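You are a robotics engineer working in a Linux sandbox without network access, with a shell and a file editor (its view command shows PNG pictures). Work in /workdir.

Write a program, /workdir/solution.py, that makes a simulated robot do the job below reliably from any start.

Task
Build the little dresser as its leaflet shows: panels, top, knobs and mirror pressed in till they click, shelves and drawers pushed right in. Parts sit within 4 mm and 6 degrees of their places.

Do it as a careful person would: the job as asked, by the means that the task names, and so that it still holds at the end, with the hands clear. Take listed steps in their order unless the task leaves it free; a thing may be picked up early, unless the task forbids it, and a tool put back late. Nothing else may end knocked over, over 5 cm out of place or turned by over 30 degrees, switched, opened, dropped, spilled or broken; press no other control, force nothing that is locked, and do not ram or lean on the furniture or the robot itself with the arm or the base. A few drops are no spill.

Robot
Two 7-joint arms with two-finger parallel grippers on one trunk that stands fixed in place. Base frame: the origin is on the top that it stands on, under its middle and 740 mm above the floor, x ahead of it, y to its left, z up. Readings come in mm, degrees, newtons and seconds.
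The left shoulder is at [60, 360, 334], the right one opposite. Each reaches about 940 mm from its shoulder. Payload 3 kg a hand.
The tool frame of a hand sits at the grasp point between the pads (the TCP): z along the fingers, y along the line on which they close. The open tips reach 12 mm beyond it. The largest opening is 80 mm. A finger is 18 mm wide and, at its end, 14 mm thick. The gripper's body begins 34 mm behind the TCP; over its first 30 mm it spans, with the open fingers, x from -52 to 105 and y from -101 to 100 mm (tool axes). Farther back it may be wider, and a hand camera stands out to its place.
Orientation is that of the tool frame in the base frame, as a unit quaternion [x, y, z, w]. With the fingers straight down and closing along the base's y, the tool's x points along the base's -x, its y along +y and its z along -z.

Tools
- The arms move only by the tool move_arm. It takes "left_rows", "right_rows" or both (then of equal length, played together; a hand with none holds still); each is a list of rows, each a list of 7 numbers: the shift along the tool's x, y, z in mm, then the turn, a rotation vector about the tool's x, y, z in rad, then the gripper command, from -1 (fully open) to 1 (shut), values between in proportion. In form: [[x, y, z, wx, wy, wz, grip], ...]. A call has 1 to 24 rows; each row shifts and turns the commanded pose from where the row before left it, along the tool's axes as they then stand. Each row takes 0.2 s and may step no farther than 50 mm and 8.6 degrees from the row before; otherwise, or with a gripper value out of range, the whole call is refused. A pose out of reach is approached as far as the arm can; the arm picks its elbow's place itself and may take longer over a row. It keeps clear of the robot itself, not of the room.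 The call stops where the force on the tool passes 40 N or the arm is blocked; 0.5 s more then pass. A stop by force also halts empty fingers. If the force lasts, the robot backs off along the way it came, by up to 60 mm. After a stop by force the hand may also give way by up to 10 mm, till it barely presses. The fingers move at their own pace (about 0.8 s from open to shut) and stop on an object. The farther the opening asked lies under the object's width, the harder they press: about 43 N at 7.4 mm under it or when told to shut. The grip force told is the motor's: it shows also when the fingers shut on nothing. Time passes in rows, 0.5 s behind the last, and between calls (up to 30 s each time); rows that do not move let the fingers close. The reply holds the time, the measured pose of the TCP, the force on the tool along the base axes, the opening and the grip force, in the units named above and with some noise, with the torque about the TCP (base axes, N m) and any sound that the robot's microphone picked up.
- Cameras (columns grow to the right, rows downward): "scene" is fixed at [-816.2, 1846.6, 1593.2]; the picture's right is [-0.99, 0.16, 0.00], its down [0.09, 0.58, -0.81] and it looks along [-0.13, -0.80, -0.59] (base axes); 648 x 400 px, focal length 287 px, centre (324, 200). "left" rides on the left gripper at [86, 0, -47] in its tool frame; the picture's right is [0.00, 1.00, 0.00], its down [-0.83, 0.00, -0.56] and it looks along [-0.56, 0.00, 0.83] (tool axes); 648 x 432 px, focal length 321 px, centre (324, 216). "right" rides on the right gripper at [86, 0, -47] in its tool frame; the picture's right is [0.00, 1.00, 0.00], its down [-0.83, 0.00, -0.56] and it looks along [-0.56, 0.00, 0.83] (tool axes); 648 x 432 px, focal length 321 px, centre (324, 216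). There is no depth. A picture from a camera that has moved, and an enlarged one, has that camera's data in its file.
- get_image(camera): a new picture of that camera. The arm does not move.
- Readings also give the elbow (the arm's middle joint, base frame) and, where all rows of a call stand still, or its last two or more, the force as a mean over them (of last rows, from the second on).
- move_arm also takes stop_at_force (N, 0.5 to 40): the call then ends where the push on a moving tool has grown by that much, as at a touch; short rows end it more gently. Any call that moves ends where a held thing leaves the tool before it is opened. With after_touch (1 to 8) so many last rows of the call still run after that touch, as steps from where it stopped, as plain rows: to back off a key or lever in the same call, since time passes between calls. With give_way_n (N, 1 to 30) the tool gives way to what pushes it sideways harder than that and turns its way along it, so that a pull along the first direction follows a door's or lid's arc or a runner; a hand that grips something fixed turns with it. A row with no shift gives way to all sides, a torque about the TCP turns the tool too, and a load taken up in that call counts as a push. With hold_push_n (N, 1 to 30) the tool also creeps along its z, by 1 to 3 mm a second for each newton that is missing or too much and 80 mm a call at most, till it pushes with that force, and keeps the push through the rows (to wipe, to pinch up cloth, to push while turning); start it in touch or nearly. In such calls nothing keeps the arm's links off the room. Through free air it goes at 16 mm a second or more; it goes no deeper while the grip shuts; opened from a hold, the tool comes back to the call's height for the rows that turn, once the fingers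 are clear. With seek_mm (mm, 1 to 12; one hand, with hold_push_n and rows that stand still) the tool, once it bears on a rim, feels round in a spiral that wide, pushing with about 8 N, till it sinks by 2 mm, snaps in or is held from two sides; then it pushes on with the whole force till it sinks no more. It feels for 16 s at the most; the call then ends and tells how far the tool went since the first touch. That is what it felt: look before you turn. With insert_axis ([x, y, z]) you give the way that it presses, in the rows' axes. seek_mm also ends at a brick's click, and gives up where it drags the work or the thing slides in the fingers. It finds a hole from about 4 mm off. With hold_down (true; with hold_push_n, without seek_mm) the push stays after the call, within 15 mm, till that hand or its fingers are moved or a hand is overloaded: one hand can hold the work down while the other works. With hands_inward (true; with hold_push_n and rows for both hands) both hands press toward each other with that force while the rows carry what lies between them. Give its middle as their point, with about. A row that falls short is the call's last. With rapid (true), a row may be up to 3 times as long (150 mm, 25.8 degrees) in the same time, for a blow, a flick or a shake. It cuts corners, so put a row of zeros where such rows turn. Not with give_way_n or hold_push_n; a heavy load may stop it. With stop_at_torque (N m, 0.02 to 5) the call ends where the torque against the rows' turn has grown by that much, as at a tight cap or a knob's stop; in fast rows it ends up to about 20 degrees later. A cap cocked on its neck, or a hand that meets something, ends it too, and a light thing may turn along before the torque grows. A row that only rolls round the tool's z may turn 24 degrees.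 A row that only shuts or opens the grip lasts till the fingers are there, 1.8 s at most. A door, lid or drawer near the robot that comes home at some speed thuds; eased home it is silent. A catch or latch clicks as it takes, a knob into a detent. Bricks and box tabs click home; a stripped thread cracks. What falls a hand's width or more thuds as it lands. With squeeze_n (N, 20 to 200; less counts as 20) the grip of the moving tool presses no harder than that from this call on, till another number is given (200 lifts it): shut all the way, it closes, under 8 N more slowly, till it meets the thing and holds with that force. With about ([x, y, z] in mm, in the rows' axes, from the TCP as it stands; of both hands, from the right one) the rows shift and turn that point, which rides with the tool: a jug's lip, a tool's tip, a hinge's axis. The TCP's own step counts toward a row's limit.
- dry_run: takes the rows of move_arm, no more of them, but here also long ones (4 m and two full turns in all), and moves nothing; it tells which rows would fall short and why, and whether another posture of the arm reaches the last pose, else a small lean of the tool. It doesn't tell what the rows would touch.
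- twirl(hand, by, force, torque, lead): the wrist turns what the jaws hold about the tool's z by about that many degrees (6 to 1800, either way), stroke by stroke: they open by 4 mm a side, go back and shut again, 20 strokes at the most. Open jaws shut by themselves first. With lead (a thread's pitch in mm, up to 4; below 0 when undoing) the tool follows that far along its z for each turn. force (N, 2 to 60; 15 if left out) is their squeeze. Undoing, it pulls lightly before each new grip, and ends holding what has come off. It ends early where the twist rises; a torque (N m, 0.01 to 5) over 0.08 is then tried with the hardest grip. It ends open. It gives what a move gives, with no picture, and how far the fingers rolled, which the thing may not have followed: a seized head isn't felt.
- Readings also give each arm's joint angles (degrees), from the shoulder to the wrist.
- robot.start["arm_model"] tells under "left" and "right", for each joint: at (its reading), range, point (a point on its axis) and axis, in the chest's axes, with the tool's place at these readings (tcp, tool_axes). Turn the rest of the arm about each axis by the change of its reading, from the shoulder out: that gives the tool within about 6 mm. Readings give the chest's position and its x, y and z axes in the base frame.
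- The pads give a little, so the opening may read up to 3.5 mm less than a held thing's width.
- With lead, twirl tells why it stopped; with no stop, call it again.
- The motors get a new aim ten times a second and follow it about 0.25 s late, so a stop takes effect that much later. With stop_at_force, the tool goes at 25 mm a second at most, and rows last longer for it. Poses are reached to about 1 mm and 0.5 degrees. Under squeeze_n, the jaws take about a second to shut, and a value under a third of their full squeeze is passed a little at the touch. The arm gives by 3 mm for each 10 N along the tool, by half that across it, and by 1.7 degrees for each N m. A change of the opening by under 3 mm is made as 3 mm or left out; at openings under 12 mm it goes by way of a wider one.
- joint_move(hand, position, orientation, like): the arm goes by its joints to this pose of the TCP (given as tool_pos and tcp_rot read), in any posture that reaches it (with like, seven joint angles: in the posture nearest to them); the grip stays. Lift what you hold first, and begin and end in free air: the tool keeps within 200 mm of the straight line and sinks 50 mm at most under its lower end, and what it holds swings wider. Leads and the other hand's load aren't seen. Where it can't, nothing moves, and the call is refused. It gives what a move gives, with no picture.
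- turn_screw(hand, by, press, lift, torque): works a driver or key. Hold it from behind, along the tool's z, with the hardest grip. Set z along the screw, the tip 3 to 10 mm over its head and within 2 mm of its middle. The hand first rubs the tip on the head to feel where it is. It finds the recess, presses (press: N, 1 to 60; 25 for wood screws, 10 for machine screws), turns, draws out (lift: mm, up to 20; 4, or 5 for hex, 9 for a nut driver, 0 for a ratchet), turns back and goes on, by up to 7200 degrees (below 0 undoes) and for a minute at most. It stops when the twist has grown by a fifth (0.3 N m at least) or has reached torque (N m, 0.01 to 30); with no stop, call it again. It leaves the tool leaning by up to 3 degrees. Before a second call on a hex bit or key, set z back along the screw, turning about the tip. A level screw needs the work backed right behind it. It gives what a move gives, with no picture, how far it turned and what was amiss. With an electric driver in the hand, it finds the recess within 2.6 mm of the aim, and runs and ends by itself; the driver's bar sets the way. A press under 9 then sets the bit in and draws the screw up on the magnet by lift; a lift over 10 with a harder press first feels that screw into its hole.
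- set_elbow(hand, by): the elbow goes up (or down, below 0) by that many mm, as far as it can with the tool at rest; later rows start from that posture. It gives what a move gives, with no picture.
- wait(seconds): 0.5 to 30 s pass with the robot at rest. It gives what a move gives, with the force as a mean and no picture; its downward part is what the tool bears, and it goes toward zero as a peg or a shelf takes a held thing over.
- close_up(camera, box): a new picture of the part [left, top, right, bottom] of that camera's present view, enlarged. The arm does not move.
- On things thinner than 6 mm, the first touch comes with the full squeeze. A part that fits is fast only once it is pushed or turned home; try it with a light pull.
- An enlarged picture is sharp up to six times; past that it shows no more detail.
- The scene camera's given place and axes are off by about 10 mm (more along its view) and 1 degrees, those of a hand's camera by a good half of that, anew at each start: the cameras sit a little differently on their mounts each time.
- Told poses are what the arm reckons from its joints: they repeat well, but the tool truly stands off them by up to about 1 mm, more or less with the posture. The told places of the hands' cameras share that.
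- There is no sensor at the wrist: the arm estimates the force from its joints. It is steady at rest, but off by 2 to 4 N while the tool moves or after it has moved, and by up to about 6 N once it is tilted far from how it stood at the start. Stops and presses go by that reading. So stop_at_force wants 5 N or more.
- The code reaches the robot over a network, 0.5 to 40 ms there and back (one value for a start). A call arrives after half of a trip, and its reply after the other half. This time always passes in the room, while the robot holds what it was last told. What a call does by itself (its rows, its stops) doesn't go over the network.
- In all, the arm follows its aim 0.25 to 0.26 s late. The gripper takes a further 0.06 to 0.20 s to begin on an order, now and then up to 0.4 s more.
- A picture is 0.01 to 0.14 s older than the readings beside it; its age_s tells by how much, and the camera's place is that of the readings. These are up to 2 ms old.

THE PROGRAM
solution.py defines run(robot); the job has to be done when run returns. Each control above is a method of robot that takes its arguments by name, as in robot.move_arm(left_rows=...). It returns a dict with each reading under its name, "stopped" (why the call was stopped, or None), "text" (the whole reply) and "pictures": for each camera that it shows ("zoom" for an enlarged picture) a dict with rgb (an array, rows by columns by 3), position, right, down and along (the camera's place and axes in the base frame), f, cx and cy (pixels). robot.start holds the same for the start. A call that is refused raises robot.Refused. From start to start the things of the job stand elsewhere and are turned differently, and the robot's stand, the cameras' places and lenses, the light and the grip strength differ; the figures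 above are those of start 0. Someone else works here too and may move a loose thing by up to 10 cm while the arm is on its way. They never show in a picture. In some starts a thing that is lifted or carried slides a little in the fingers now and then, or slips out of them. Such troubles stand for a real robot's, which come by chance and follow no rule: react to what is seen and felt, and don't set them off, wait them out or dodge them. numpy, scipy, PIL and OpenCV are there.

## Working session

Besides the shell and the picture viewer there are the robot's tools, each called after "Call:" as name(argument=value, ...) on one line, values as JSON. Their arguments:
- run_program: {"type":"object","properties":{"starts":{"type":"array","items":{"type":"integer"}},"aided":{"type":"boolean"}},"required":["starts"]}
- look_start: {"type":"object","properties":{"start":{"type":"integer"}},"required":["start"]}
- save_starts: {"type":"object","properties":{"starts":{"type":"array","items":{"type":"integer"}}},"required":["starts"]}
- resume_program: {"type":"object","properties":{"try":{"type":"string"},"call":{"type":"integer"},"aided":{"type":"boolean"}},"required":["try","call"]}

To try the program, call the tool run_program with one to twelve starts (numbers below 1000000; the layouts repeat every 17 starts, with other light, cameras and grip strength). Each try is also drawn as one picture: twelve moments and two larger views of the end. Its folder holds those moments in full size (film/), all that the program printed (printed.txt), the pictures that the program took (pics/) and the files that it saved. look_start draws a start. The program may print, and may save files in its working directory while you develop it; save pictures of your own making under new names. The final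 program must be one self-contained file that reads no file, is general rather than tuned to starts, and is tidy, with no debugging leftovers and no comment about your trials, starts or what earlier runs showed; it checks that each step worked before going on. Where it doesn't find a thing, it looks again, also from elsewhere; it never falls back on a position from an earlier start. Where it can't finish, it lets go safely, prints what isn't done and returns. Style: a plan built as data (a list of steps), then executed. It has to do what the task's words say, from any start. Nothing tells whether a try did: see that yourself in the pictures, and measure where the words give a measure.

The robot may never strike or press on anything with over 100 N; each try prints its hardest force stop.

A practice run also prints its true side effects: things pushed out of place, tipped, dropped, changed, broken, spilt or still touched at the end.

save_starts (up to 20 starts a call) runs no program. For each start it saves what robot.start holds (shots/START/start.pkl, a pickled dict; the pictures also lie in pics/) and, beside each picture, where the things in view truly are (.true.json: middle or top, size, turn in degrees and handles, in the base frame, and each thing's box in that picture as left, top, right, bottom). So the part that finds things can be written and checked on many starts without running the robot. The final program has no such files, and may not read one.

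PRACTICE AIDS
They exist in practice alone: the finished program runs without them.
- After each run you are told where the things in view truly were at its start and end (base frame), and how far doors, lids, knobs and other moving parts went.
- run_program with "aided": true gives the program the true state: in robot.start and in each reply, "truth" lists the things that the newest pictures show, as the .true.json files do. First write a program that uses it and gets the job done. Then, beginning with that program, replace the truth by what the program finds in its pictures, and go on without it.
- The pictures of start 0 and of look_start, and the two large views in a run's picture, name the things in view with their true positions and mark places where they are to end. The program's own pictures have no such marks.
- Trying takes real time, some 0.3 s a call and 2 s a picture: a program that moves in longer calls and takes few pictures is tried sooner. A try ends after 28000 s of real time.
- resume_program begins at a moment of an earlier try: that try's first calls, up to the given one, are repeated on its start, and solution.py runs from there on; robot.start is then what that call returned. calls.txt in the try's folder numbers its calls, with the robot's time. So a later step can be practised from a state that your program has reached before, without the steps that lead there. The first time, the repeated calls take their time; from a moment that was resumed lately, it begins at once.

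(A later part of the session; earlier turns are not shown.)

```bash
cd /workdir && cat src/job.py
```

```text
# ---------------------------------------------------------------- how the parts are held

# T: the tool in the part's frame. short: how far from home the fingers have to let go of the part; None if it cannot be seated so.
Grip = namedtuple("Grip", "T width opening cost short")
# spare: more grips, for a part that has been dropped. entry: how far it goes into its seat. clear: from how high it is brought in.
Kind = namedtuple("Kind", "grips spare entry clear turns clicks")
# seat: the pose in the dresser, for a place in it. check: what else has to hold there. tumbles: the part will not stay as it is put.
Spot = namedtuple("Spot", "T seat cost check tumbles", defaults=(None, 0.0, lambda: True, False))
Option = namedtuple("Option", "cost hand grip postures spot")


def pinches(at, closings, leans, width, opening, cost=0.0, short=None, rest=HERE):
    """Grips from the +z of the frame rest, either way round. They close along its y turned by closings, and lean about that line."""
    return [Grip(inv(rest) @ shift(*at) @ turn("z", closing) @ turn("y", lean) @ DOWN @ turn("z", flip), width, opening, cost + abs(lean) / 15, short)
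            for closing in closings for lean in leans for flip in (0, 180)]


def boss_grips():
    """The top is seated only with the camera behind it, from where that sees the dresser."""
    return [grip._replace(short=0 if grip.T[1, 0] > 0 else None) for grip in pinches((0, 24, 28), [90], LEANS, 46, 62)]


def top_grips():
    rims = [((x, y, 25), 0) for x in (0, -40, 40) for y in (-52.5, 52.5) if x or y < 0] + [((x, 0, 25), 90) for x in (-66.5, 66.5)]
    return boss_grips() + [grip for at, closing in rims for grip in pinches(at, [closing], [0], 3, 14, 4)]


def drawer_grips():
    """By the front, to seat a drawer that stands on its back; by a side wall, aslant, to stand it so; by any wall, to move it."""
    grips = [grip for x in (0, -25, 25) for grip in pinches((x, 18.5, 5), [0], [0], 37, 52, abs(x) / 10, 10.5)]
    for x in (-50, 50):
        for z, lean in ((-34, 45), (-44, 45), (-40, 38), (-32, 52)):
            grips += pinches((x, 28, z), [90], [lean], 3, 18, abs(lean - 45) / 15 - lean / 15)
        for y in (0, -18, 25):
            grips += pinches((x, y, 27), [90], (0, -15, 15), 3, 16, 1 + abs(y) / 20, rest=LYING_DRAWER)
    for x, (y, width) in itertools.product((0, -25, 25), ((42.8, 3), (-42, 5))):
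        grips += pinches((x, y, 28), [0], (0, -15, 15), width, 17, 1.5 + abs(x) / 20, rest=LYING_DRAWER)
    return grips


def knob_grips():
    """Along its axis or aslant, to seat a knob; from any side, to get a lying one out of a tight place."""
    grips = pinches((0, 0, 15), (0, 90, 45, 135), [0], 16, 28, short=0)
    for lean, z in ((45, 14.3), (52, 14), (60, 13.3)):
        grips += pinches((0, 8.2, z), [90], [lean], 16, 26, -2, 2)
    grips += pinches((0, 8.2, -1), [90], [135], 16, 26, -6)
    for closing, lean, aside in itertools.product(range(0, 180, 15), (0, -20, 20), (0, -5, 5)):
        square = closing % 90 == 0
        at = apply(turn("z", closing), (aside, 0, 14.5 + abs(lean) / 8))
        grips += pinches(at, [closing], [lean], 19, 27 if closing == 90 else 32, 1 + abs(aside) / 4 + (closing != 90) + 2 * (not square), rest=LYING_KNOB)
    return grips


def edge_grips(z, half, width, opening):
    """Across the edges of a plate that lies on either face, with the fingertips just off the table."""
    return [grip for a in (90, -90) for grip in pinches((0, 0, 12.8 - half), [90], [0], width, opening, 2, 2.5, turn("x", a) @ shift(z=-z))]


def face_grips(places, thickness, short):
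    """By the faces of a plate that leans somewhere: places are x, z and the leans from there, for one of its halves."""
    return [grip for x, z, leans in places for sign in (-1, 1)
            for grip in pinches((sign * x, 0, z), [0], np.multiply(sign, leans), thickness, thickness + 15, 3, short)]


def spare_panel_grips(half, thick, head):
    places = [(half - 7, 112, (0, 35, 60)), (half - 8, 105, (75, 100)), (half - 8, 62, (60, 90, 120)), (half - 8, 21, (90, 120)), (12, -9, (150, 180))]
    return edge_grips(132.7, thick / 2, head, head + 12) + face_grips(places, 5, 2.5)


def spare_drawer_grips():
    """By an end of the front, whichever way up the drawer lies; by a side wall, where it stands on its front."""
    ends = [(67.5, 7, 45), (67.5, 18.5, 45), (64.5, 18.5, 0), (67.5, 30, -45), (67.5, 18.5, -45)]
    grips = [Grip(shift(sign * x, y, -2.5) @ turn("z", -sign * (90 + lean)) @ turn("x", -90) @ DOWN @ turn("z", flip), 5, 16, 6, 30)
             for x, y, lean in ends for sign in (-1, 1) for flip in (0, 180)]
    return grips + [grip for x in (-50, 50) for grip in pinches((x, 28, -55), [90], [135], 3, 18)]


PLATES = ("back", "side", "shelf", "mirror")
LEANS = (0, -15, 15, -30, 30, -42, 42)
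PANEL_GRIPS = pinches((0, 0, 104), [0], [0], 5, 18, short=0) + pinches((0, 0, 116), [0], LEANS, 5, 18, 0.7, 0)
SHELF_GRIPS = [grip for x, z in ((0, 76), (0, 82), (-30, 82), (30, 82)) for grip in pinches((x, 0, z), [0], LEANS, 4, 16, abs(x) / 15 + z / 8 - 9.5, 0)]
MIRROR_GRIPS = [grip for x, z in ((0, 62), (0, 72), (-16, 67), (16, 67))
                for grip in pinches((x, 0, z), [0], LEANS + (-55, 55), 6, 18, abs(x) / 4 + z / 14 - 4.4, 0)]
SPARE_SHELF_GRIPS = face_grips([(46, 78, (30, 50, 70)), (50, 60, (50, 75))], 4, 45) + face_grips([(46, 70, (90,)), (46, 44, (60, 90))], 4, None)
SPARE_MIRROR_GRIPS = edge_grips(70, 3, 74, 80) + face_grips([(22, 52, (60, 85, 110)), (18, 32, (110, 140)), (0, 2, (170,))], 6, 2.5)
BLOCK_GRIPS = [grip for y in (0, -25, 25, -50, 50) for grip in pinches((0, y, 17), [90], LEANS[:3], 40, 50, abs(y) / 25)]
TIP_GRIPS = [Grip(shift(0, 23, 169) @ turn("x", lean) @ DOWN @ turn("z", -90), 46, 58, 0, None) for lean in (48, 40)]
KINDS = {"back": Kind(PANEL_GRIPS, spare_panel_grips(61.5, 5, 40), 9, 70, (0, 180), True),
         "side": Kind(PANEL_GRIPS, spare_panel_grips(44, 12, 32), 9, 150, (0, 180), True),
         "top": Kind(top_grips(), [], 8, 95, (0,), True),
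         "shelf": Kind(SHELF_GRIPS, SPARE_SHELF_GRIPS, 88, 150, (0, 180), False),
         "drawer": Kind(drawer_grips(), spare_drawer_grips(), 84, 150, (0,), False),
         "knob": Kind(knob_grips(), [], 8, 70, range(0, 360, 30), True),
         "mirror": Kind(MIRROR_GRIPS, SPARE_MIRROR_GRIPS, 12, 80, (0, 180), True),
         "knob block": Kind(BLOCK_GRIPS, [], 0, 0, (), False)}


def tipped(angle):
    """The dresser tipped about the lower edge of its back. Where it leans too far to wedge, that edge slides forward to save room."""
    return shift(y=np.interp(angle, (60, 90), (54, -54))) @ turn("x", -angle) @ shift(y=-54)


def tipping(start, end):
    """The dresser's poses while it is tipped from one angle to another, as a function of the first."""
    return lambda T: [shift(z=1.5 * (a != end)) @ T @ inv(tipped(start)) @ tipped(a) for a in np.linspace(start, end, 10)[1:]]


def lifting(height):
    return lambda T: [shift(z=height) @ T]


FLAT_SHELF, UPRIGHT_SHELF = shift(y=44, z=2) @ turn("x", 90), shift(y=42)
BACKSTOPS = [turn("z", a) @ shift(x, -half - 44) for a, half, places in ((90, 66, (0, -35, 35, -70, 70)), (0, 118, (0,))) for x in places]
PRY_GRIPS = [Grip(inv(FLAT_SHELF) @ shift(y=-49, z=2.1) @ turn("x", 5) @ shift(y=24, z=12) @ DOWN @ turn("z", flip), 0, 48, 0, None) for flip in (0, 180)]


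def prying(T):
    """How a fingertip moves that raises a flat shelf by one edge, as shifts of its pose T. It keeps pressing the other edge on a backstop that yields."""
    degrees = np.linspace(0, 89.3, 20)
    a, foot, radius = np.radians(degrees), np.interp(degrees, (0, 60), (94.5, 98)), np.interp(degrees, (50, 70), (88, 86.5))
    shifts = zip(foot - radius * np.cos(a) - 2 * np.sin(a), radius * np.sin(a) + 2 * np.cos(a) - 2)
    return [T @ inv(FLAT_SHELF) @ shift(0, y, z) @ FLAT_SHELF for y, z in shifts]


def footing(part):
    """The place on the table under the middle of a plate."""
    return level(part.T @ shift(*part.shape.middle))


def handy(T, spot):
    """Whether a hand may come to a spot pointing so: down to the table, or at least level to a seat."""
    return T[2, 2] < (-0.2 if spot.seat is None else 0.05)


class Planner(Scout):
    """Chooses hands, grips and places."""

    def __init__(self, robot):
        super().__init__(robot)
        self.grips, self.failures, self.homes, self.visited, self.latest, self.origin = {}, [], {}, [], None, None

    @contextmanager
    def supposing(self, part, T, parent=None):
        was = part.local, part.parent
        part.put(T, parent)
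        try:
            yield
        finally:
            part.local, part.parent = was

    def load(self, part, grip):
        return [(shape, inv(grip.T) @ T) for shape, T in self.room.riders(part)]

    def lift(self, part):
        return lifting(70 if part.root is part and not (part.astray and part.name in PLATES) else 155)

    def pick_way(self, part, grip, motion):
        """Tool poses: for the last look, at the grip, and on with the part."""
        return [part.T @ grip.T @ shift(z=-90)] + [T @ grip.T for T in [part.T] + motion(part.T)]

    def lead(self, part, spot, height):
        """The part's pose at a height over its spot. A side keeps off the back panel till it is nearly down."""
        T = spot.T if spot.seat is None else self.dresser.T @ spot.seat
        return shift(*(-6 * (part.name == "side" and height > 12) * self.dresser.T[:3, 1])) @ shift(z=height) @ T

    def place_way(self, part, grip, spot):
        """Tool poses: over the spot, where the fingers let go, and away."""
        heights = (70, 0) if spot.seat is None else (KINDS[part.name].clear, grip.short)
        way = [self.lead(part, spot, height) @ grip.T for height in heights]
        return way + [way[-1] @ shift(z=-70)]

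    def pickup(self, hand, part, grip, motion, lets_go=False):
        """The option of taking a part with this hand and grip, if there is one."""
        way = self.pick_way(part, grip, motion)
        way += [way[-1] @ shift(z=-105)] * lets_go
        if min(T[2, 3] + 20 for T in way) < 0 or way[0][2, 2] > -0.2:
            return None
        spare = hand.fits(way[:2], grip.opening, [part.root])
        spare = spare > 0 and min(spare, hand.fits(way[1:], grip.opening, [part.root], skip=[part]))
        postures = spare > 0 and hand.postures(way, self.load(part, grip), [part] * lets_go)
        return Option(grip.cost + postures[0][0] + 1 / (spare + 1), hand, grip, postures, None) if postures else None

    def placing(self, pick, part, spot):
        """The option pick, continued to a spot, if that can be done."""
        way, load = self.place_way(part, pick.grip, spot), self.load(part, pick.grip)
        if not handy(way[0], spot):
            return None
        near = [] if spot.seat is None else [self.dresser]
        spare = pick.hand.fits(way[:2], pick.grip.opening, near, load, [part])
        spare = spare > 0 and min(spare, pick.hand.fits(way[1:], pick.grip.opening, near, skip=[part]))
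        postures = spare > 0 and pick.hand.postures(way, load, [part])
        return pick._replace(cost=pick.cost + postures[0][0] + spot.cost + 1 / (spare + 1), spot=spot) if postures else None

    def grips_of(self, part):
        """The grips on a part, the cheapest first. The dresser is taken by its top or, without that, by its back."""
        if part is not self.dresser:
            return self.ranked(KINDS[part.name].grips + KINDS[part.name].spare * part.astray, part)
        fitted = {thing.name: thing.local for thing in self.room.things if thing.parent is part and thing.fitted}
        name, grips = ("top", boss_grips()) if "top" in fitted else ("back", PANEL_GRIPS)
        return self.ranked([grip._replace(T=fitted[name] @ grip.T, short=None) for grip in grips if name in fitted], part)

    def ranked(self, grips, part):
        """The grips by their cost, which is raised where one like it has just failed on this part."""
        misses = lambda grip: sum(thing is part and np.abs(untwist(inv(T) @ grip.T)).max() < 14 for thing, T in self.failures)
        return sorted((grip._replace(cost=grip.cost + 4 * misses(grip)) for grip in grips), key=lambda grip: grip.cost)

    def picks(self, part, grips):
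        """The ways of taking a part, or the one in which it is held."""
        if part.parent in self.hands:
            return [Option(0, part.parent, self.grips[part.parent]._replace(T=inv(part.local)), None, None)]
        return filter(None, (self.pickup(hand, part, grip, self.lift(part)) for grip in grips for hand in self.hands))

    def transfer(self, part, spots, enough=99):
        """The best option of getting a part to one of the spots in one grip; the search ends with enough spots that will do."""
        found, picks = [], None
        for spot in spots:
            if picks is None:
                ending = spot.T if spot.seat is None else self.dresser.T @ spot.seat
                grips = [grip for grip in self.grips_of(part) if handy(ending @ grip.T, spot) and (spot.seat is None or grip.short is not None)]
                picks = self.picks(part, grips)
            picks, these = itertools.tee(picks)
            options, tried = [], 0
            for tried, pick in enumerate(itertools.islice(these, 12), 1):
                if pick.grip.cost + spot.cost + 3.5 > min((option.cost for option in found + options), default=np.inf):
                    break
                if spot.seat is None or pick.grip.short is not None:
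                    options += filter(None, [self.placing(pick, part, spot)])
            if options and spot.check():
                found.append(min(options, key=lambda option: option.cost))
            if len(found) >= enough or not tried:
                break
        return min(found, key=lambda option: option.cost, default=None)

    def seats(self, name, seat):
        """The spots in which a part may fill a seat. A knob's is wherever its drawer has settled."""
        holes = [drawer.local @ shift(y=18.5) for drawer in self.all("drawer") if drawer.fitted and name == "knob"]
        seat = next((hole for hole in holes if apart(hole, seat) < 8), seat)
        return [Spot(None, seat @ turn("z", a)) for a in KINDS[name].turns]

    def free_spots(self, part, rest, outline, rating, check):
        """Spots where a part may be set down as rest has it, with bare table under the points outline; the best rated first."""
        x, y, yaw = np.mgrid[40:620:20, -560:960:20, 0:360:15].reshape(3, -1)
        ground, spare = self.room.ground([part, *self.hands]), np.full(len(x), 45.0)
        c, s = np.cos(np.radians(yaw)), np.sin(np.radians(yaw))
        for u, v in outline:
            spare = np.minimum(spare, ground(np.c_[x + c * u - s * v, y + s * u + c * v, 0 * c]))
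            x, y, yaw, c, s, spare = (values[spare > 7] for values in (x, y, yaw, c, s, spare))
        places = np.tile(HERE, (len(x), 1, 1))
        places[:, :2] = np.transpose([[c, -s, 0 * c, x], [s, c, 0 * c, y]], (2, 0, 1))
< truncated lines 252-659 >
... = other.look(points)
            other.park()
        self.measure(self.dresser, [view])
        pivot, before = inv(part.local), part.T
        fits = [Fit(part.shape, part.T, [view], (slide, 1, slide, 0.4, swing, 0.4), self.around(part), pivot) for slide, swing in ((1.5, 1), (5, 5), (5, 15))]
        fit = max(fits, key=lambda fit: fit.proof)
        log("aside", fit.score, untwist(inv(before) @ fit.T))
        if fit.score > 0.5:
            part.put(fit.T, hand)
        if np.abs(untwist(inv(before) @ part.T)[3:]).max() > 8:
            raise Trouble(f"the {part.name} has swung in the fingers")
        return fit.score > 0.5

    def line_up(self, hand, part, spot, views, aside):
        """Brings a part right over its seat by sight: with the views so far and one more, or by the other hand's camera. Tells whether it got there."""
        kind, tool = KINDS[part.name], lambda height: self.lead(part, spot, height) @ inv(part.local)
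        hand.glide(tool(kind.entry + 22))
        if not (aside and self.look_from_aside(hand, part, spot)):
            near = hand.look(np.vstack([self.room.corners(part), apply(self.lead(part, spot, 0), part.shape.boxes.reshape(-1, 3))]), 25)
            self.verify_hold(hand, near)
            if hand.T[2, 2] < -0.45:
                self.measure(self.dresser, views + [near], 1.5)
        if not hand.move(tool(kind.entry + 14), tool(max(kind.entry + 3.1, 12.1 * (part.name == "side"))), step=4, stop_at_force=10):
            return False
        hand.glide(tool(kind.entry + 2.5), step=3)
        hand.settle(tool(kind.entry + 2.5), part.local @ shift(z=-min(kind.entry, 12) * (part.name != "shelf") - 77 * (part.name == "drawer")))
        return True

    def feel_in(self, hand, part, spot, seek):
        """Lowers a part into its seat, and presses it home or as far as the fingers can go. Tells whether it went."""
        kind, short, heard = KINDS[part.name], self.grips[hand].short, len(self.sounds)
        height = lambda: (part.T - self.lead(part, spot, 0))[2, 3]
        descend = lambda to, step, force: hand.move(shift(z=to - height()) @ hand.aim, step=step, stop_at_force=force)
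        self.tare = hand.read("ft_force")[2]
        descend(max(kind.entry - 6, short), 2, 8)
        log("entered", height(), hand.read("ft_force"))
        if height() > kind.entry - 3 and seek and not self.clicked(heard):
            hand.move(hand.aim, hand.aim, hold_push_n=10, seek_mm=4, insert_axis=(-hand.aim[2, :3]).tolist())
            hand.aim = hand.T
            log("seek", height(), self.reading["stopped"])
        if height() < kind.entry - 3:
            for force in (8, 16):
                if height() > short + 4 and descend(short + 3, 5, force):
                    break
            if short:
                descend(short, 2, 10)
            elif height() < 5 and not self.clicked(heard):
                self.press(hand, 31 if kind.clicks else 9, hand.T[2, 3] - height() - 6)
                if kind.clicks and not self.clicked(heard) and height() < 3:
                    self.right_itself(hand)
                    self.press(hand, 31, hand.T[2, 3] - height() - 6)
        self.check_hold(hand)
        log("in", height(), self.sounds[heard:])
        part.fitted = self.clicked(heard) if kind.clicks else not short and height() < 4
        if part.fitted or short and height() < min(short + 4, kind.entry - 3):
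            part.put(self.lead(part, spot, 0 if part.fitted else max(height(), 0)), self.dresser)
        return part.parent is self.dresser

    def insert(self, hand, part, spot):
        """Puts a held part into its seat and lets go."""
        sees, views = hand.T[2, 2] < -0.45, []
        if sees:
            views.append(hand.look(self.room.corners(self.dresser)))
            self.measure(self.dresser, views)
        self.verify_hold(hand)
        for attempt in range(4):
            aside = not sees or attempt >= (1 if part.name in PLATES else 2)
            if self.line_up(hand, part, spot, [] if attempt else views, aside) and self.feel_in(hand, part, spot, attempt or part.name == "knob"):
                return self.let_go(hand, self.grips[hand].opening)
            hand.glide(shift(z=(self.lead(part, spot, KINDS[part.name].entry + 22) - part.T)[2, 3]) @ hand.T, step=5)
        self.grips[hand] = self.grips[hand]._replace(short=None) if part.name == "knob" else self.grips[hand]
        raise Trouble(f"the {part.name} does not go in")

    def ease_in(self, hand, tool):
        """Where the front of a drawer has caught on the edge above it: draws it off that with the fingertips, and pushes on to tool."""
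        for aside in (-2, -2.5, 5):
            self.press(hand, 5, tool[2, 3] - 1, relax=False)
            hand.move(shift(*aside * self.dresser.T[:3, 2]) @ hand.aim, step=1)
            if hand.move(shift(z=tool[2, 3] - hand.aim[2, 3]) @ hand.aim, step=2, stop_at_force=8):
                return

    def push_home(self, part, seat):
        """Presses a part that is in its seat with the closed fingertips."""
        kind, option, dresser = KINDS[part.name], self.push_option(part), self.dresser
        hand, way = option.hand, self.pick_way(part, option.grip, lambda T: [])
        hand.open(0)
        hand.enter(way, option.postures)
        view = hand.look(self.room.corners(dresser))
        proud = (part.T - dresser.T @ seat)[2, 3]
        if not kind.clicks:
            self.adjust(part, view, (2, 2, 5, 0.5, 0.5, 0.5), [shift(z=-sunk) @ part.T for sunk in np.arange(0, proud + 5, 10)])
        self.measure(dresser, [view])
        if not self.adjust(part, view, (1.5, 1.5, 1, 0.5, 0.5, 0.5)) or not self.is_seated(part, seat):
            part.put(part.T)
            raise Missing(part)
        home = shift(z=(dresser.T @ seat - part.T)[2, 3]) @ part.T
        tool = shift(z=-2) @ home @ option.grip.T
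        hand.glide(shift(z=20) @ part.T @ option.grip.T)
        self.tare, heard = hand.read("ft_force")[2], len(self.sounds)
        hand.move(tool, step=3, stop_at_force=8)
        if not self.clicked(heard) and (hand.T - tool)[2, 3] < 6:
            self.press(hand, 31 if kind.clicks else 7, tool[2, 3] - 5)
        if not kind.clicks and (hand.T - tool)[2, 3] > 2:
            self.ease_in(hand, tool)
        above = (hand.T - tool)[2, 3]
        log("pushed", above, self.sounds[heard:])
        part.fitted = self.clicked(heard) or abs(above) < (0.8 if kind.clicks else 2)
        hand.glide(way[0])
        if not part.fitted:
            raise Trouble(f"the {part.name} is not home")
        part.put(home, dresser)
        self.adjust(part, hand.look(self.room.corners(part)), (1.5, 1.5, 0, 0.3, 0.3, 0.5))

    def carry(self, option, part):
        hand, self.latest = option.hand, part
        log("carry", part.name, hand.name, option.cost, untwist(option.grip.T), option.spot.seat is None and untwist(option.spot.T))
        if hand.held is not part:
            lift = self.lift(part)
            self.grasp(option, part, lift)
            hand.glide(*lift(hand.aim))
            self.check_hold(hand)
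        way = self.place_way(part, option.grip._replace(T=inv(part.local)), option.spot)
        hand.enter(way, hand.postures(way, self.room.riders(hand)))
        self.check_hold(hand)
        if option.spot.seat is None:
            self.set_down(hand, part, option.spot)
        else:
            self.insert(hand, part, option.spot)

    # -- the steps

    def fit(self, name, seat):
        """Gets a loose part of this kind into its seat; if need be by way of places on the table, or after moving the dresser."""
        for _ in range(7):
            if any(part.fitted and apart(part.local, seat) < 8 for part in self.all(name)):
                return
            parts = [part for part in self.loose(name) if part.parent in self.hands]
            seated = [part for part in self.loose(name) if not parts and self.is_seated(part, seat)]
            if seated:
                seated[0].put(seated[0].T, self.dresser)
                self.push_home(seated[0], seat)
                continue
            for part in self.loose(name):
                if name == "shelf" and part.astray and not part.parent:
                    part.put(min((part.T, part.T @ UPENDED_SHELF), key=lambda T: self.hardship(part, T)))
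            parts = parts or sorted(self.loose(name), key=lambda part: (part is not self.latest, self.hardship(part, part.T)))
            moves = itertools.chain(((self.next_move(part, seat), part) for part in parts), self.clearings(parts[0], seat),
                                    ((self.unloading(part), part) for part in parts if self.room.need and (part.astray or part.parent in self.hands)))
            option, part = next((move for move in moves if move[0]), (None, None))
            strays = [part for part in parts if part.astray and not part.parent]
            if option:
                if part.name == "knob block":
                    self.homes.setdefault(part, part.T)
                self.carry(option, part)
            elif not (self.room.need and any(map(self.stand_up, strays)) or self.room.need > 1 and any(map(self.shove, strays))):
                break
        raise Cramped(f"no grip gets the {name} to its place")

    def hardship(self, part, T):
        """How hard a part is to take in the pose T."""
        with self.supposing(part, T, part.parent):
            return min((pick.cost for pick in itertools.islice(self.picks(part, self.grips_of(part)), 2)), default=np.inf)

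    def make_room(self):
        if self.dresser.parent or not self.workable():
            option = self.transfer(self.dresser, self.sites(), 2)
            if not option:
                raise Cramped("there is no room to lay the dresser down")
            self.carry(option, self.dresser)

    def tidy(self):
        """Puts back what was moved out of the way."""
        for thing in list(self.homes):
            option = self.transfer(thing, [Spot(self.homes[thing])])
            if option:
                self.carry(option, thing)
            del self.homes[thing]

    def tip(self, end):
        """Tips the dresser to an angle, also from half way."""
        dresser = self.dresser
        start = np.degrees(np.arctan2(-dresser.T[2, 1], dresser.T[2, 2]))
        if not dresser.parent:
            if abs(start - end) < 10:
                return
            option = self.tip_option(start, end)
            if not option and start < 10 and self.room.need > 1:
                self.make_room()
                option = self.tip_option(start, end)
            if not option:
                raise Cramped("no hand can tip the dresser")
            self.grasp(option, dresser, tipping(start, end))
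        hand = dresser.parent
        hand.glide(*[T @ inv(dresser.local) for T in tipping(start, end)(dresser.T)], step=8, angle=5, stop_at_force=22)
        self.check_hold(hand)
        dresser.put(level(dresser.T @ inv(tipped(end))) @ tipped(end))
        log("tipped", hand.read("ft_force"))
        self.let_go(hand, self.grips[hand].opening)
        self.measure(dresser, [self.overlook(self.room.corners(dresser).mean(0)[:2], 480).look(self.room.corners(dresser), 30)])

    def stand_clear(self):
        for hand in self.hands:
            if not hand.park():
                raise Unreachable(f"the {hand.name} arm does not get clear")

    # -- when something goes wrong

    def back_off(self):
        """Takes the hands away from whatever they are close to."""
        for hand in self.hands:
            hand.aim = hand.T
            if hand.held:
                self.regard(hand)
            if hand.held is not self.dresser and hand.fits([hand.T] * 2, hand.opening, load=self.room.riders(hand), margin=25) < 0:
                hand.move(shift(z=70) @ hand.T if hand.held else hand.T @ shift(z=-70), step=15, stop_at_force=20)

    def attempt(self, step):
        """Does a step, and after a setback finds out how things stand and tries again. Tells whether it is done."""
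        self.room.assume(0)
        lost = None
        for hand in self.hands:
            hand.barred.clear()
        for trial in range(18):
            try:
                if trial:
                    self.back_off()
                if lost:
                    self.find_again(lost.thing, *lost.places)
                    lost = None
                step.action(self)
                return True
            except (Trouble, self.robot.Refused) as trouble:
                print(f"{step.words}: {trouble}")
                log("TROUBLE", trouble)
                lost = trouble if isinstance(trouble, Missing) else lost
                if isinstance(trouble, Cramped):
                    if self.room.need > 2:
                        break
                    self.room.assume(self.room.need + 1)
        return False

    def give_up(self):
        """Lowers whatever the hands hold till it rests, lets go and stands clear."""
        for hand in self.hands:
            part, hand.aim = hand.held, hand.T
            if part:
                with suppress(Trouble, self.robot.Refused):
                    option = self.unloading(part)
                    if option:
                        hand.enter(self.place_way(part, option.grip, option.spot))
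                hand.move(shift(z=-self.room.corners(part)[:, 2].min() - 2) @ hand.aim, step=10, stop_at_force=8)
                part.put(part.T)
                with suppress(Trouble):
                    self.let_go(hand, self.grips[hand].opening)
        with suppress(Trouble, self.robot.Refused):
            self.back_off()
        with suppress(Trouble, self.robot.Refused):
            self.stand_clear()


Step = namedtuple("Step", "words action part seat", defaults=(None, None))
FLOORS = (18, 60.7, 102.7)


def fitting(words, part, seat):
    return Step(words, lambda builder: builder.fit(part, seat), part, seat)


PLAN = [Step("find the kit", Builder.survey),
        fitting("press the back panel in", "back", shift(0, 44, 18)),
        *[fitting(f"press the {which} side in", "side", shift(x, -3, 18) @ turn("z", 90)) for which, x in (("left", -59), ("right", 59))],
        fitting("press the top on", "top", shift(z=140)),
        Step("stand the dresser where there is room", Builder.make_room),
        Step("lay it on its back", lambda builder: builder.tip(90)),
        *[fitting(f"slide shelf {k + 1} in", "shelf", shift(0, 41, z) @ turn("x", 90)) for k, z in enumerate((58.9, 100.9))],
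        *[fitting(f"push drawer {k + 1} in", "drawer", shift(0, -52, z + 0.5) @ turn("x", 90)) for k, z in enumerate(FLOORS)],
        *[fitting(f"press knob {k + 1} in", "knob", shift(0, -52, z + 18.8) @ turn("x", 90)) for k, z in enumerate(FLOORS)],
        Step("put back what was in the way", Builder.tidy),
        Step("stand the dresser up", lambda builder: builder.tip(0)),
        fitting("press the mirror in", "mirror", shift(0, 24, 168)),
        Step("stand clear", Builder.stand_clear)]
```

```bash
cd /workdir && sed -n 250,460p src/job.py
```

```text
        places = np.tile(HERE, (len(x), 1, 1))
        places[:, :2] = np.transpose([[c, -s, 0 * c, x], [s, c, 0 * c, y]], (2, 0, 1))
        costs = rating(places @ rest) + 25 / spare if len(x) else spare
        for _ in range(60):
            if not np.isfinite(costs).any():
                return
            k = costs.argmin()
            yield Spot(places[k] @ rest, None, costs[k], lambda T=places[k] @ rest: self.holds_with(part, T, check))
            costs[(np.hypot(x - x[k], y - y[k]) < 45) & (np.abs((yaw - yaw[k] + 180) % 360 - 180) < 25)] += 3
            costs[k] = np.inf

    def holds_with(self, part, T, check):
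        with self.supposing(part, T):
            return bool(check())

    def remoteness(self, places, best):
        """How awkward places are for the arms: far from the best distance to either base, or close to one."""
        distances = np.array([np.linalg.norm(places - hand.arm.points[0, :2], axis=1) for hand in self.hands])
        return (((distances - best) / 130) ** 2).min(0) + (300 - distances.min(0)).clip(0) / 30

    def stages(self, part, rest, check, tumbles=False):
        """Spots where a part can be set down to be gripped anew; with room to fall over if it tumbles."""
        def rating(places):
            places = places[:, :2, 3]
            return self.remoteness(places, 520) + np.linalg.norm(places - part.T[:2, 3], axis=1) / 300 \
                + np.linalg.norm(places - self.dresser.T[:2, 3], axis=1) / 400
        outline = apply(rest, self.room.whole(part).skin(25))[:, :2]
        if tumbles:
            outline = outline.mean(0) + (part.shape.half.max() + 15) * np.mgrid[-1:1:7j, -1:1:7j].reshape(2, -1).T
        return self.free_spots(part, rest, np.unique(outline.round(-1), axis=0), rating, check)

    def push_option(self, part):
        """The best way to set the closed fingertips on a part."""
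        head = {"drawer": (0, 18.5, 0), "top": (0, 0, 12)}.get(part.name, (0, 0, part.shape.boxes[:, 1, 2].max()))
        grips = pinches(np.add(head, (0, 0, 14)), (0, 90), [0], 0, 0)
        if KINDS[part.name].clicks and self.room.need:
            grips += pinches(np.add(head, (0, 0, 16.7)), [0], (-25, 25, -40, 40), 0, 0)
        options = list(filter(None, (self.pickup(hand, part, grip, lambda T: []) for hand in self.hands for grip in grips)))
        if not options:
            raise Cramped(f"no hand gets at the {part.name}")
        return min(options, key=lambda option: option.cost)

    def tip_option(self, start, end):
        options = [self.pickup(hand, self.dresser, grip, tipping(start, end), True) for hand in self.hands for grip in self.ranked(TIP_GRIPS, self.dresser)]
        return min(filter(None, options), key=lambda option: option.cost, default=None)

    def sites(self):
        """Spots where the dresser can be laid on its back, with all its seats in reach."""
        def rating(places):
            way = [tipped(a) @ TIP_GRIPS[0].T for a in range(0, 91, 15)]
            way = [way[0] @ shift(z=-90), *way, way[-1] @ shift(z=-90)]
            middles = (places @ tipped(90) @ shift(z=80))[:, :2, 3]
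            return self.remoteness(middles, 480) + np.min([hand.screen(places, way, 58, [self.dresser]) for hand in self.hands], 0)
        outline = list(itertools.product(np.linspace(-68, 68, 6), np.linspace(-56, 120, 9)))
        return self.free_spots(self.dresser, HERE, outline, rating, self.workable)

    def workable(self):
        """Whether the dresser can be laid down where it stands, and be filled there."""
        arc = [self.dresser.T @ tipped(a) for a in (0, 30, 60, 70, 80, 90)]
        if self.room.gap(placed(arc, skin_balls(self.room.riders(self.dresser), 20)), self.room.bodies([self.dresser]), lift=50).min() < 6:
            return False
        if not self.tip_option(0, 90):
            return False
        with self.supposing(self.dresser, arc[-1]):
            near = [part for part in self.loose("shelf") + self.loose("drawer") if apart(part.T, arc[-1] @ shift(z=80)) < 300]
            return all(any(self.picks(part, self.grips_of(part))) for part in near) \
                and all(self.reachable(step.part, step.seat) for step in PLAN if step.part in ("shelf", "drawer", "knob"))

    def loose(self, name):
        return [part for part in self.all(name) if not part.fitted]

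    def reachable(self, name, seat):
        """Whether some hand can put a part of this kind into a seat, even one that it had to take lying down."""
        part = self.loose(name)[0]
        if name == "shelf":
            return self.transfer(part, self.seats(name, seat), 1)
        picks = [Option(0, hand, grip, None, None) for grip in KINDS[name].grips if grip.short for hand in self.hands]
        return any(self.placing(pick, part, spot) for pick in picks for spot in self.seats(name, seat))

    def next_move(self, part, seat):
        """The option that seats a part or, failing that, brings it a step nearer to that."""
        seating = lambda enough=1: self.transfer(part, self.seats(part.name, seat), enough)
        raising = lambda enough=1: self.transfer(part, self.stages(part, STANDING_DRAWER, seating), enough)
        aslant = lambda: any(self.picks(part, [grip for grip in self.grips_of(part) if 0.5 < -grip.T[2, 2] < 0.9]))
        if part.name == "drawer":
            return seating(99) or raising(2) or self.transfer(part, self.stages(part, LYING_DRAWER, aslant), 2)
        rest = {"top": HERE, "knob": LYING_KNOB}.get(part.name)
        return seating(99) or rest is not None and self.transfer(part, self.stages(part, rest, seating), 1)

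    def unloading(self, part):
        """The option of leaving a part on the table anyhow, to be taken anew from where it then lies. A plate is made to fall flat."""
        for pick in itertools.islice(self.picks(part, self.grips_of(part)), 6):
            for tilt in (35, 20) if part.name in PLATES else (0, 20):
                rest = turn("x", tilt) @ DOWN @ inv(pick.grip.T)
                corners = apply(rest, part.shape.boxes.reshape(-1, 3))
                for spot in itertools.islice(self.stages(part, shift(*-corners.mean(0)[:2], -corners[:, 2].min()) @ rest, lambda: True, True), 15):
                    option = self.placing(pick, part, spot._replace(tumbles=True))
                    if option:
                        return option

    def sliding(self, part, goal):
        """An option and its motion for sliding a flat shelf along till its footing is at goal, straight or by a detour."""
        start, rng, bodies = footing(part), np.random.default_rng(0), self.room.bodies([part])
        outline, face = skin_balls([(SHELF, inv(start) @ part.T)], 15), turn("x", 90 * np.sign(part.T[2, 1])) @ shift(z=-44)
        grips = [grip for y in (0, -22, 22) for grip in pinches((0, y, 15), [90], [0], 0, 76, rest=face)]
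        grips += [grip for x in (0, -25, 25) for grip in pinches((x, 0, 15), [0], [0], 0, 52, rest=face)]

        def is_free(via):
            spare = self.room.gap(placed(trace([start, via, goal], 8, 6), outline), bodies, lift=50)
            return spare.min() >= min(3, spare[0] - 1)
        detours = (shift(*rng.normal(0, spread, 2)) @ start @ turn("z", rng.normal(0, spread)) for spread in range(160))
        for via in itertools.islice(filter(is_free, detours), 4):
            motion = lambda T: [place @ inv(start) @ T for place in (via, goal)]
            option = next(filter(None, (self.pickup(hand, part, grip, motion, True) for grip in grips for hand in self.hands)), None)
            if option:
                return option, motion
        return None, None

    def touches(self, part, points, headings, lean, back=None):
        """Grips with the closed fingertips all but on a part: they aim at the points, and come along their own axis or from the direction back."""
        for point, heading, roll in itertools.product(points, headings, (0, 180, 90, 270)):
            tool = shift(*point) @ turn("z", heading) @ turn("y", lean) @ shift(z=12) @ DOWN @ turn("z", roll)
            tools = [shift(*k * (-tool[:3, 2] if back is None else back)) @ tool for k in range(0, 110, 2)]
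            gaps = self.room.gap(placed(tools, finger_balls(0)), [(part.shape, part.T)], False)
            if gaps.min() < 0 and gaps[-1] > 3:
                yield Grip(inv(part.T) @ tools[np.flatnonzero(gaps <= 3)[-1] + 1], 0, 0, 0, None)

    def drags(self, part):
        """Where there is room to press the closed fingertips on the face of a lying plate, the most central first."""
        if part.name not in PLATES or abs(part.T[2, 1]) < 0.8:
            return []
        offsets = sorted(itertools.product((0, -0.6, 0.6), [0], (0, -0.6, 0.6)), key=np.linalg.norm)
        points = apply(part.T, part.shape.middle + part.shape.half * offsets)
        grips = itertools.chain(self.touches(part, points, (0, 30, 60), 0), self.touches(part, points, range(0, 360, 30), 25))
        return list(itertools.islice((grip for grip in grips if self.hands[0].fits(self.pick_way(part, grip, lambda T: []), 0, [part]) > 0), 100))

    def escapes(self, part):
        """Straight shifts of a part, the best first: to where it can be taken, or else to where it has room and has not been."""
        ground, bodies, skin = self.room.ground([part, *self.hands]), self.room.bodies([part]), skin_balls([(part.shape, part.T)], 15)
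        here, lying, ways = footing(part), bedded(part.shape, part.T, 35, 60), []
        for heading, far in itertools.product(range(0, 360, 20), (50, 90, 140, 200, 270)):
            way = far * (here @ turn("z", heading))[:3, 0]
            spare = self.room.gap(placed([shift(*k * way) for k in np.linspace(0, 1, far // 8)], skin), bodies, lift=50)
            if spare.min() > min(spare[0], 0) - 8 and spare[-1] > min(spare[0], 3) and all(apart(shift(*way) @ here, T) > 45 for T in self.visited):
                takeable = self.holds_with(part, shift(*way) @ lying, lambda: spare[-1] > 3 and any(self.picks(part, self.grips_of(part))))
                cost = self.remoteness((here[:3, 3] + way)[None, :2], 480)[0] - ground(skin[:, :3] + way).mean() / 4 + far / 100 - 20 * takeable
                ways.append((cost, way))
        return [way for _, way in sorted(ways, key=lambda pair: pair[0])]

    def shoving(self, part):
        """For getting a part out of a tight place: an option, its motion, and whether the fingertips drag the part or push it."""
        middle, drags = apply(part.T, part.shape.middle), self.drags(part)
        for way in self.escapes(part):
            motion, heading = lambda T: [shift(*way) @ T], np.degrees(np.arctan2(way[1], way[0]))
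            pushes = [grip for rise, lean in itertools.product((-1, 15, -12), (0, -20))
                      for grip in self.touches(part, [(*middle[:2], max(middle[2] + rise, 1 - lean / 5))], [heading], lean, -unit(way))]
            for (k, grip), hand in itertools.product(enumerate(drags + pushes), self.hands):
                option = self.pickup(hand, part, grip, motion, True)
                if option:
                    return option, motion, k < len(drags)
        return None, None, False

    def pry_option(self, part):
        options = [self.pickup(hand, part, grip, prying, True) for hand in self.hands for grip in self.ranked(PRY_GRIPS, part)]
        return min(filter(None, options), key=lambda option: option.cost, default=None)

    def backstops(self, part):
        """The footings along the panel block at which a shelf can be stood up, first the near ones where that has not been tried."""
        block, ground = self.all("panel block")[0], self.room.ground([part, *self.hands])
        effort = lambda place: apart(place, footing(part)) + 100 * sum(apart(place, T) < 25 for T in self.visited)
        for place in sorted((block.T @ turn("z", a) @ T for a in (0, 180) for T in BACKSTOPS), key=effort):
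            if ground(apply(place @ shift(y=-8) @ FLAT_SHELF, SHELF.skin(15))).min() > 3 \
                    and self.holds_with(part, place @ FLAT_SHELF, lambda: self.pry_option(part)) \
                    and self.holds_with(part, place @ UPRIGHT_SHELF, lambda: any(self.picks(part, SHELF_GRIPS))):
                yield place

    def is_seated(self, part, seat):
        """Whether a part sticks in a seat, home or not."""
        offs = [untwist(inv(self.dresser.T @ spot.seat) @ part.T) for spot in self.seats(part.name, seat)]
        return any((np.abs(off) < (3, 3, KINDS[part.name].entry - 3, 7, 7, 16)).all() for off in offs)

    def clearings(self, part, seat):
        """(option, thing) for moving a thing that keeps the hands from a part or from its seat."""
        if part.parent in self.hands or not self.room.need:
            return
        block, takeable = self.all("knob block")[0], lambda: any(self.picks(part, self.grips_of(part)))
        if apart(part.T, block.T) < 150 and not takeable():
            places = [self.homes.get(block, block.T) @ shift(x, y) for x, y in ((-36, 0), (36, 0), (-25, -25), (25, 25), (-25, 25), (25, -25))]
            bare = lambda: self.room.gap(placed([block.T], skin_balls([(KNOB_BLOCK, HERE)], 8)), self.room.bodies([block]), lift=50)[0] > 2
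            spots = [Spot(T, None, 0, lambda T=T: self.holds_with(block, T, lambda: bare() and takeable())) for T in places]
            yield self.transfer(block, spots, 1), block
        if self.dresser.T[2, 2] > 0.9:
            seating = lambda: self.transfer(part, self.seats(part.name, seat), 1)
            yield self.transfer(self.dresser, itertools.islice(self.stages(self.dresser, HERE, seating), 20), 1), self.dresser


# ---------------------------------------------------------------- building

class Builder(Planner):
    """Carries the steps out."""

    # -- taking and setting down

    def grasp(self, option, part, motion):
        """Looks at a part once more and grips it, in a posture from which it can be moved as motion says."""
        hand, grip = option.hand, option.grip
        hand.enter(self.pick_way(part, grip, motion), option.postures)
        hand.open(grip.opening)
        view = hand.look(self.room.corners(part), 20)
        self.measure(part.root, [view])
        if part.root is not part and not self.adjust(part, view, (0.7, 0.4, 0.3, 0.4, 0.3, 0.3)):
```

```bash
cd /workdir && sed -n 460,662p src/job.py
```

```text
        if part.root is not part and not self.adjust(part, view, (0.7, 0.4, 0.3, 0.4, 0.3, 0.3)):
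            raise Missing(part)
        T = part.T
        self.failures.append((part, grip.T))
        hand.glide(T @ grip.T @ shift(z=-28), step=15, stop_at_force=15)
        hand.settle(T @ grip.T @ shift(z=-28))
        if not hand.move(hand.aim @ shift(z=28), step=5, stop_at_force=10):
            if apart(hand.T, T @ grip.T) > 2.5:
                raise Trouble(f"something keeps the fingers from the {part.name}")
            hand.move(hand.aim @ shift(z=-0.5))
        hand.open(0)
        log("grip", part.name, hand.name, hand.width, untwist(inv(T @ grip.T) @ hand.T))
        if not abs(hand.width - grip.width) < 5.5 or hand.width < 1.2:
            self.let_go(hand, grip.opening)
            raise Trouble(f"the {part.name} is not between the fingers")
        off = untwist(inv(T @ grip.T) @ hand.T) * (1, 0, 1, 0, 1, 0)
        part.local, part.parent, self.grips[hand] = inv(grip.T @ twist(off)), hand, grip
        self.origin = T[:2, 3]
        self.failures.clear()

    def check_hold(self, hand):
        part = hand.held
        if hand.width < max(1.2, self.grips[hand].width - 8):
            log("LOST", part.name, hand.width, self.sounds[-2:])
            part.put(part.T)
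            raise Missing(part, self.origin, (self.origin + part.T[:2, 3]) / 2)

    def regard(self, hand, view=None):
        """Corrects how the part lies in the fingers. Tells whether that is much as before.

        Edge-on, a panel shows little of that and other plates nothing. A knob that cannot be made out is no longer fit to be seated so."""
        self.check_hold(hand)
        part, before, grip = hand.held, hand.held.local, self.grips[hand]
        edge_on = part.name in PLATES and grip.width < 10
        if edge_on and part.name in ("shelf", "mirror") or part.name == "knob" and grip.short is None:
            return True
        shape, others = self.room.whole(part), self.around(part)

        def fits(view, tries):
            return [Fit(shape, hand.T @ turn("y", a) @ before, [view], (slide, 0.3, slide * (slide > 2 or not shape.round), 0.4, swing, 0.4),
                        others, inv(before) @ turn("y", -61)) for a, slide, swing in tries]
        kept, slid = fits(view or hand.look(self.room.corners(part), 20), [(0, 0.4, 0.3) if edge_on else (0, 1.5, 1.5), (0, 6, 4)])
        fit = slid if slid.weight > kept.weight + (0.08 if edge_on or shape.round else 0.02) else kept
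        if fit.score < 0.58 and not shape.round:
            fit = max([fit, *fits(hand.look(), [(a, 7, 4) for a in range(-80, 81, 10)])], key=lambda other: other.weight + 0.08 * (other is fit))
        log("in hand", part.name, fit.score, untwist(inv(hand.T) @ fit.T @ inv(before)))
        if shape.round and fit.score < 0.52:
            self.grips[hand] = grip._replace(short=None)
            return False
        if fit.score > 0.45:
            part.put(fit.T, hand)
        return np.abs(untwist(part.local @ inv(before))).max() < 6

    def verify_hold(self, hand, view=None):
        if not self.regard(hand, view):
            raise Trouble(f"the {hand.held.name} has slid in the fingers")

    def let_go(self, hand, opening):
        hand.aim = hand.T
        hand.open(opening)
        hand.glide(hand.aim @ shift(z=-25), step=10)
        hand.glide(hand.aim @ shift(z=-45))

    def set_down(self, hand, part, spot):
        hand.glide(shift(z=30) @ spot.T @ inv(part.local), stop_at_force=12)
        self.verify_hold(hand)
        hand.settle(shift(z=12) @ spot.T @ inv(part.local), part.local)
        hand.move(shift(z=-12.5) @ hand.aim, step=3, stop_at_force=10)
        self.check_hold(hand)
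        log("set down", untwist(inv(spot.T) @ part.T))
        if part.T[2, 3] - spot.T[2, 3] > (12 if spot.tumbles or part.name == "knob" else 3):
            raise Trouble(f"the {part.name} does not come down on the table")
        part.put(shift(*(part.T - spot.T)[:2, 3]) @ spot.T)
        self.let_go(hand, 45 if spot.tumbles else self.grips[hand].opening)
        if spot.tumbles:
            raise Missing(part)
        view = hand.look(self.room.corners(part), 20)
        if part.name == "knob":
            fit = self.knob_at(self.room.corners(part).mean(0), view, self.around(part))
            log("knob now", fit.score, untwist(inv(part.T) @ fit.T))
            if fit.score < 0.55:
                raise Missing(part)
            part.put(fit.T)
        self.measure(part, [view])

    # -- parts that the jaws cannot take as they lie

    def drag(self, hand, way):
        """Presses the fingertips on what lies under the first pose of way, and takes that along through the others."""
        hand.glide(way[0] @ shift(z=-12), stop_at_force=12)
        hand.move(way[0] @ shift(z=12), step=2, stop_at_force=8)
        touch = inv(way[0]) @ hand.T
        hand.move(*[T @ touch for T in way[1:]], step=10, angle=6, hold_push_n=10)
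        log("dragged", untwist(touch), untwist(inv(way[-1]) @ hand.T), hand.read("ft_force"))
        hand.aim = hand.T

    def shove(self, part):
        """Moves a part aside with the fingertips, to be looked for anew. Returns only if there is no way to do that."""
        option, motion, dragging = self.shoving(part)
        if not option:
            return False
        hand, way = option.hand, self.pick_way(part, option.grip, motion)
        log("shove", part.name, dragging, untwist(way[1]), (way[2] - way[1])[:3, 3])
        hand.open(0)
        hand.enter(way, option.postures)
        if dragging:
            self.drag(hand, way[1:])
        elif hand.move(way[1] @ shift(z=-30)) and hand.move(way[1], step=5, stop_at_force=10):
            hand.move(way[2], step=5, stop_at_force=10)
        self.visited.append(footing(part))
        part.put(motion(part.T)[-1])
        hand.move(hand.aim @ shift(z=-105))
        raise Missing(part)

    def slide(self, part, goal):
        """Drags a flat shelf along till its footing is at goal. Tells whether there was a way."""
        option, motion = self.sliding(part, goal)
        if not option:
            return False
        hand = option.hand
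        hand.enter(self.pick_way(part, option.grip, motion), option.postures)
        hand.open(option.grip.opening)
        self.measure(part, [hand.look(self.room.corners(part), 20)])
        self.drag(hand, self.pick_way(part, option.grip, motion)[1:])
        hand.glide(hand.aim @ shift(z=-105))
        part.put(motion(part.T)[-1])
        self.measure(part, [hand.look(self.room.corners(part), 25)])
        return True

    def pry(self, part, place):
        """Pushes a flat shelf to a place along the panel block, and raises it there by its other edge. Tells whether a hand could."""
        block, option = self.all("panel block")[0], self.pry_option(part)
        if not option:
            return False
        hand, place = option.hand, inv(block.T) @ place

        def measure_both():
            view = hand.look(np.vstack([self.room.corners(part), self.room.corners(block)]))
            self.measure(block, [view])
            self.measure(part, [view])
        hand.enter(self.pick_way(part, option.grip, prying), option.postures)
        hand.open(option.grip.opening)
        measure_both()
        place, start = block.T @ place, bedded(SHELF, part.T) @ option.grip.T
        log("lies", untwist(inv(place) @ footing(part)))
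        self.failures.append((part, option.grip.T))
        self.visited.append(place)
        hand.glide(shift(z=15) @ start, step=15, stop_at_force=15)
        hand.settle(shift(z=15) @ start)
        hand.move(shift(z=-15) @ hand.aim, step=3, stop_at_force=8)
        hand.settle(start)
        hand.move(*[hand.aim @ inv(start) @ T @ option.grip.T for T in prying(place @ FLAT_SHELF)], step=4, stop_at_force=20)
        hand.glide(shift(z=6) @ hand.aim, step=1)
        hand.glide(hand.aim @ shift(z=-100))
        part.put(place @ UPRIGHT_SHELF)
        measure_both()
        return True

    def stand_up(self, part):
        """A flat shelf is too wide for the jaws: slides it to the panel block, or pries it up there. Tells whether anything was done."""
        if part.name != "shelf" or abs(part.T[2, 1]) < 0.998 or part.T[2, 3] > 5:
            return False
        for place in self.backstops(part):
            alike = [part.T @ shift(z=44) @ turn(axis, 180) @ shift(z=-44) for axis in "xyz"]
            part.put(bedded(SHELF, max([part.T, *alike], key=lambda T: np.trace(inv(place @ FLAT_SHELF) @ T)), 5, 5))
            off = untwist(inv(place) @ part.T @ inv(FLAT_SHELF))
            if self.pry(part, place @ shift(x=off[0])) if (np.abs(off[[0, 1, 5]]) < (18, 20, 10)).all() else self.slide(part, place @ shift(y=-8)):
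                return True
        return False

    # -- fitting

    def press(self, hand, most, deepest, relax=True):
        """Down in small steps till it clicks, bears with most newtons, or the TCP is at deepest."""
        heard = len(self.sounds)
        while hand.read("ft_force")[2] - min(self.tare, 2) < most and hand.T[2, 3] > deepest and hand.T[2, 3] - hand.aim[2, 3] < 16:
            if not hand.move(shift(z=-1.5) @ hand.aim) or self.clicked(heard):
                break
            log("  press", hand.T[2, 3] - deepest, hand.read("ft_force")[2] - self.tare)
        if relax:
            hand.move(hand.T)

    def right_itself(self, hand):
        """Eases the grip for a moment, so that a part that is cocked in its seat can settle."""
        hand.open(self.grips[hand].opening)
        hand.open(0)

    def clicked(self, since):
        return any("snap" in sound for sound in self.sounds[since:])

    def look_from_aside(self, hand, part, spot):
        """Has the other hand see how a held part stands to its seat. Tells whether it could."""
        seat, other = self.lead(part, spot, 0), hand.other
        points = np.vstack([self.room.corners(part), self.room.corners(self.dresser)])
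        facing = np.degrees(np.arctan2(seat[1, 1], seat[0, 1]))
        bearings = sorted(facing + np.array([25, -25, 155, 205, 55, -55, 125, 235]), key=lambda a: turn("z", a)[:3, 0] @ hand.T[:3, 2])
        with hand.keeping_still():
            if other.held or not other.watch((part.T + seat)[:3, 3] / 2 + (0, 0, 20), bearings, (35, 55), hand.q):
                return False
            view = other.look(points)
            other.park()
        self.measure(self.dresser, [view])
        pivot, before = inv(part.local), part.T
```

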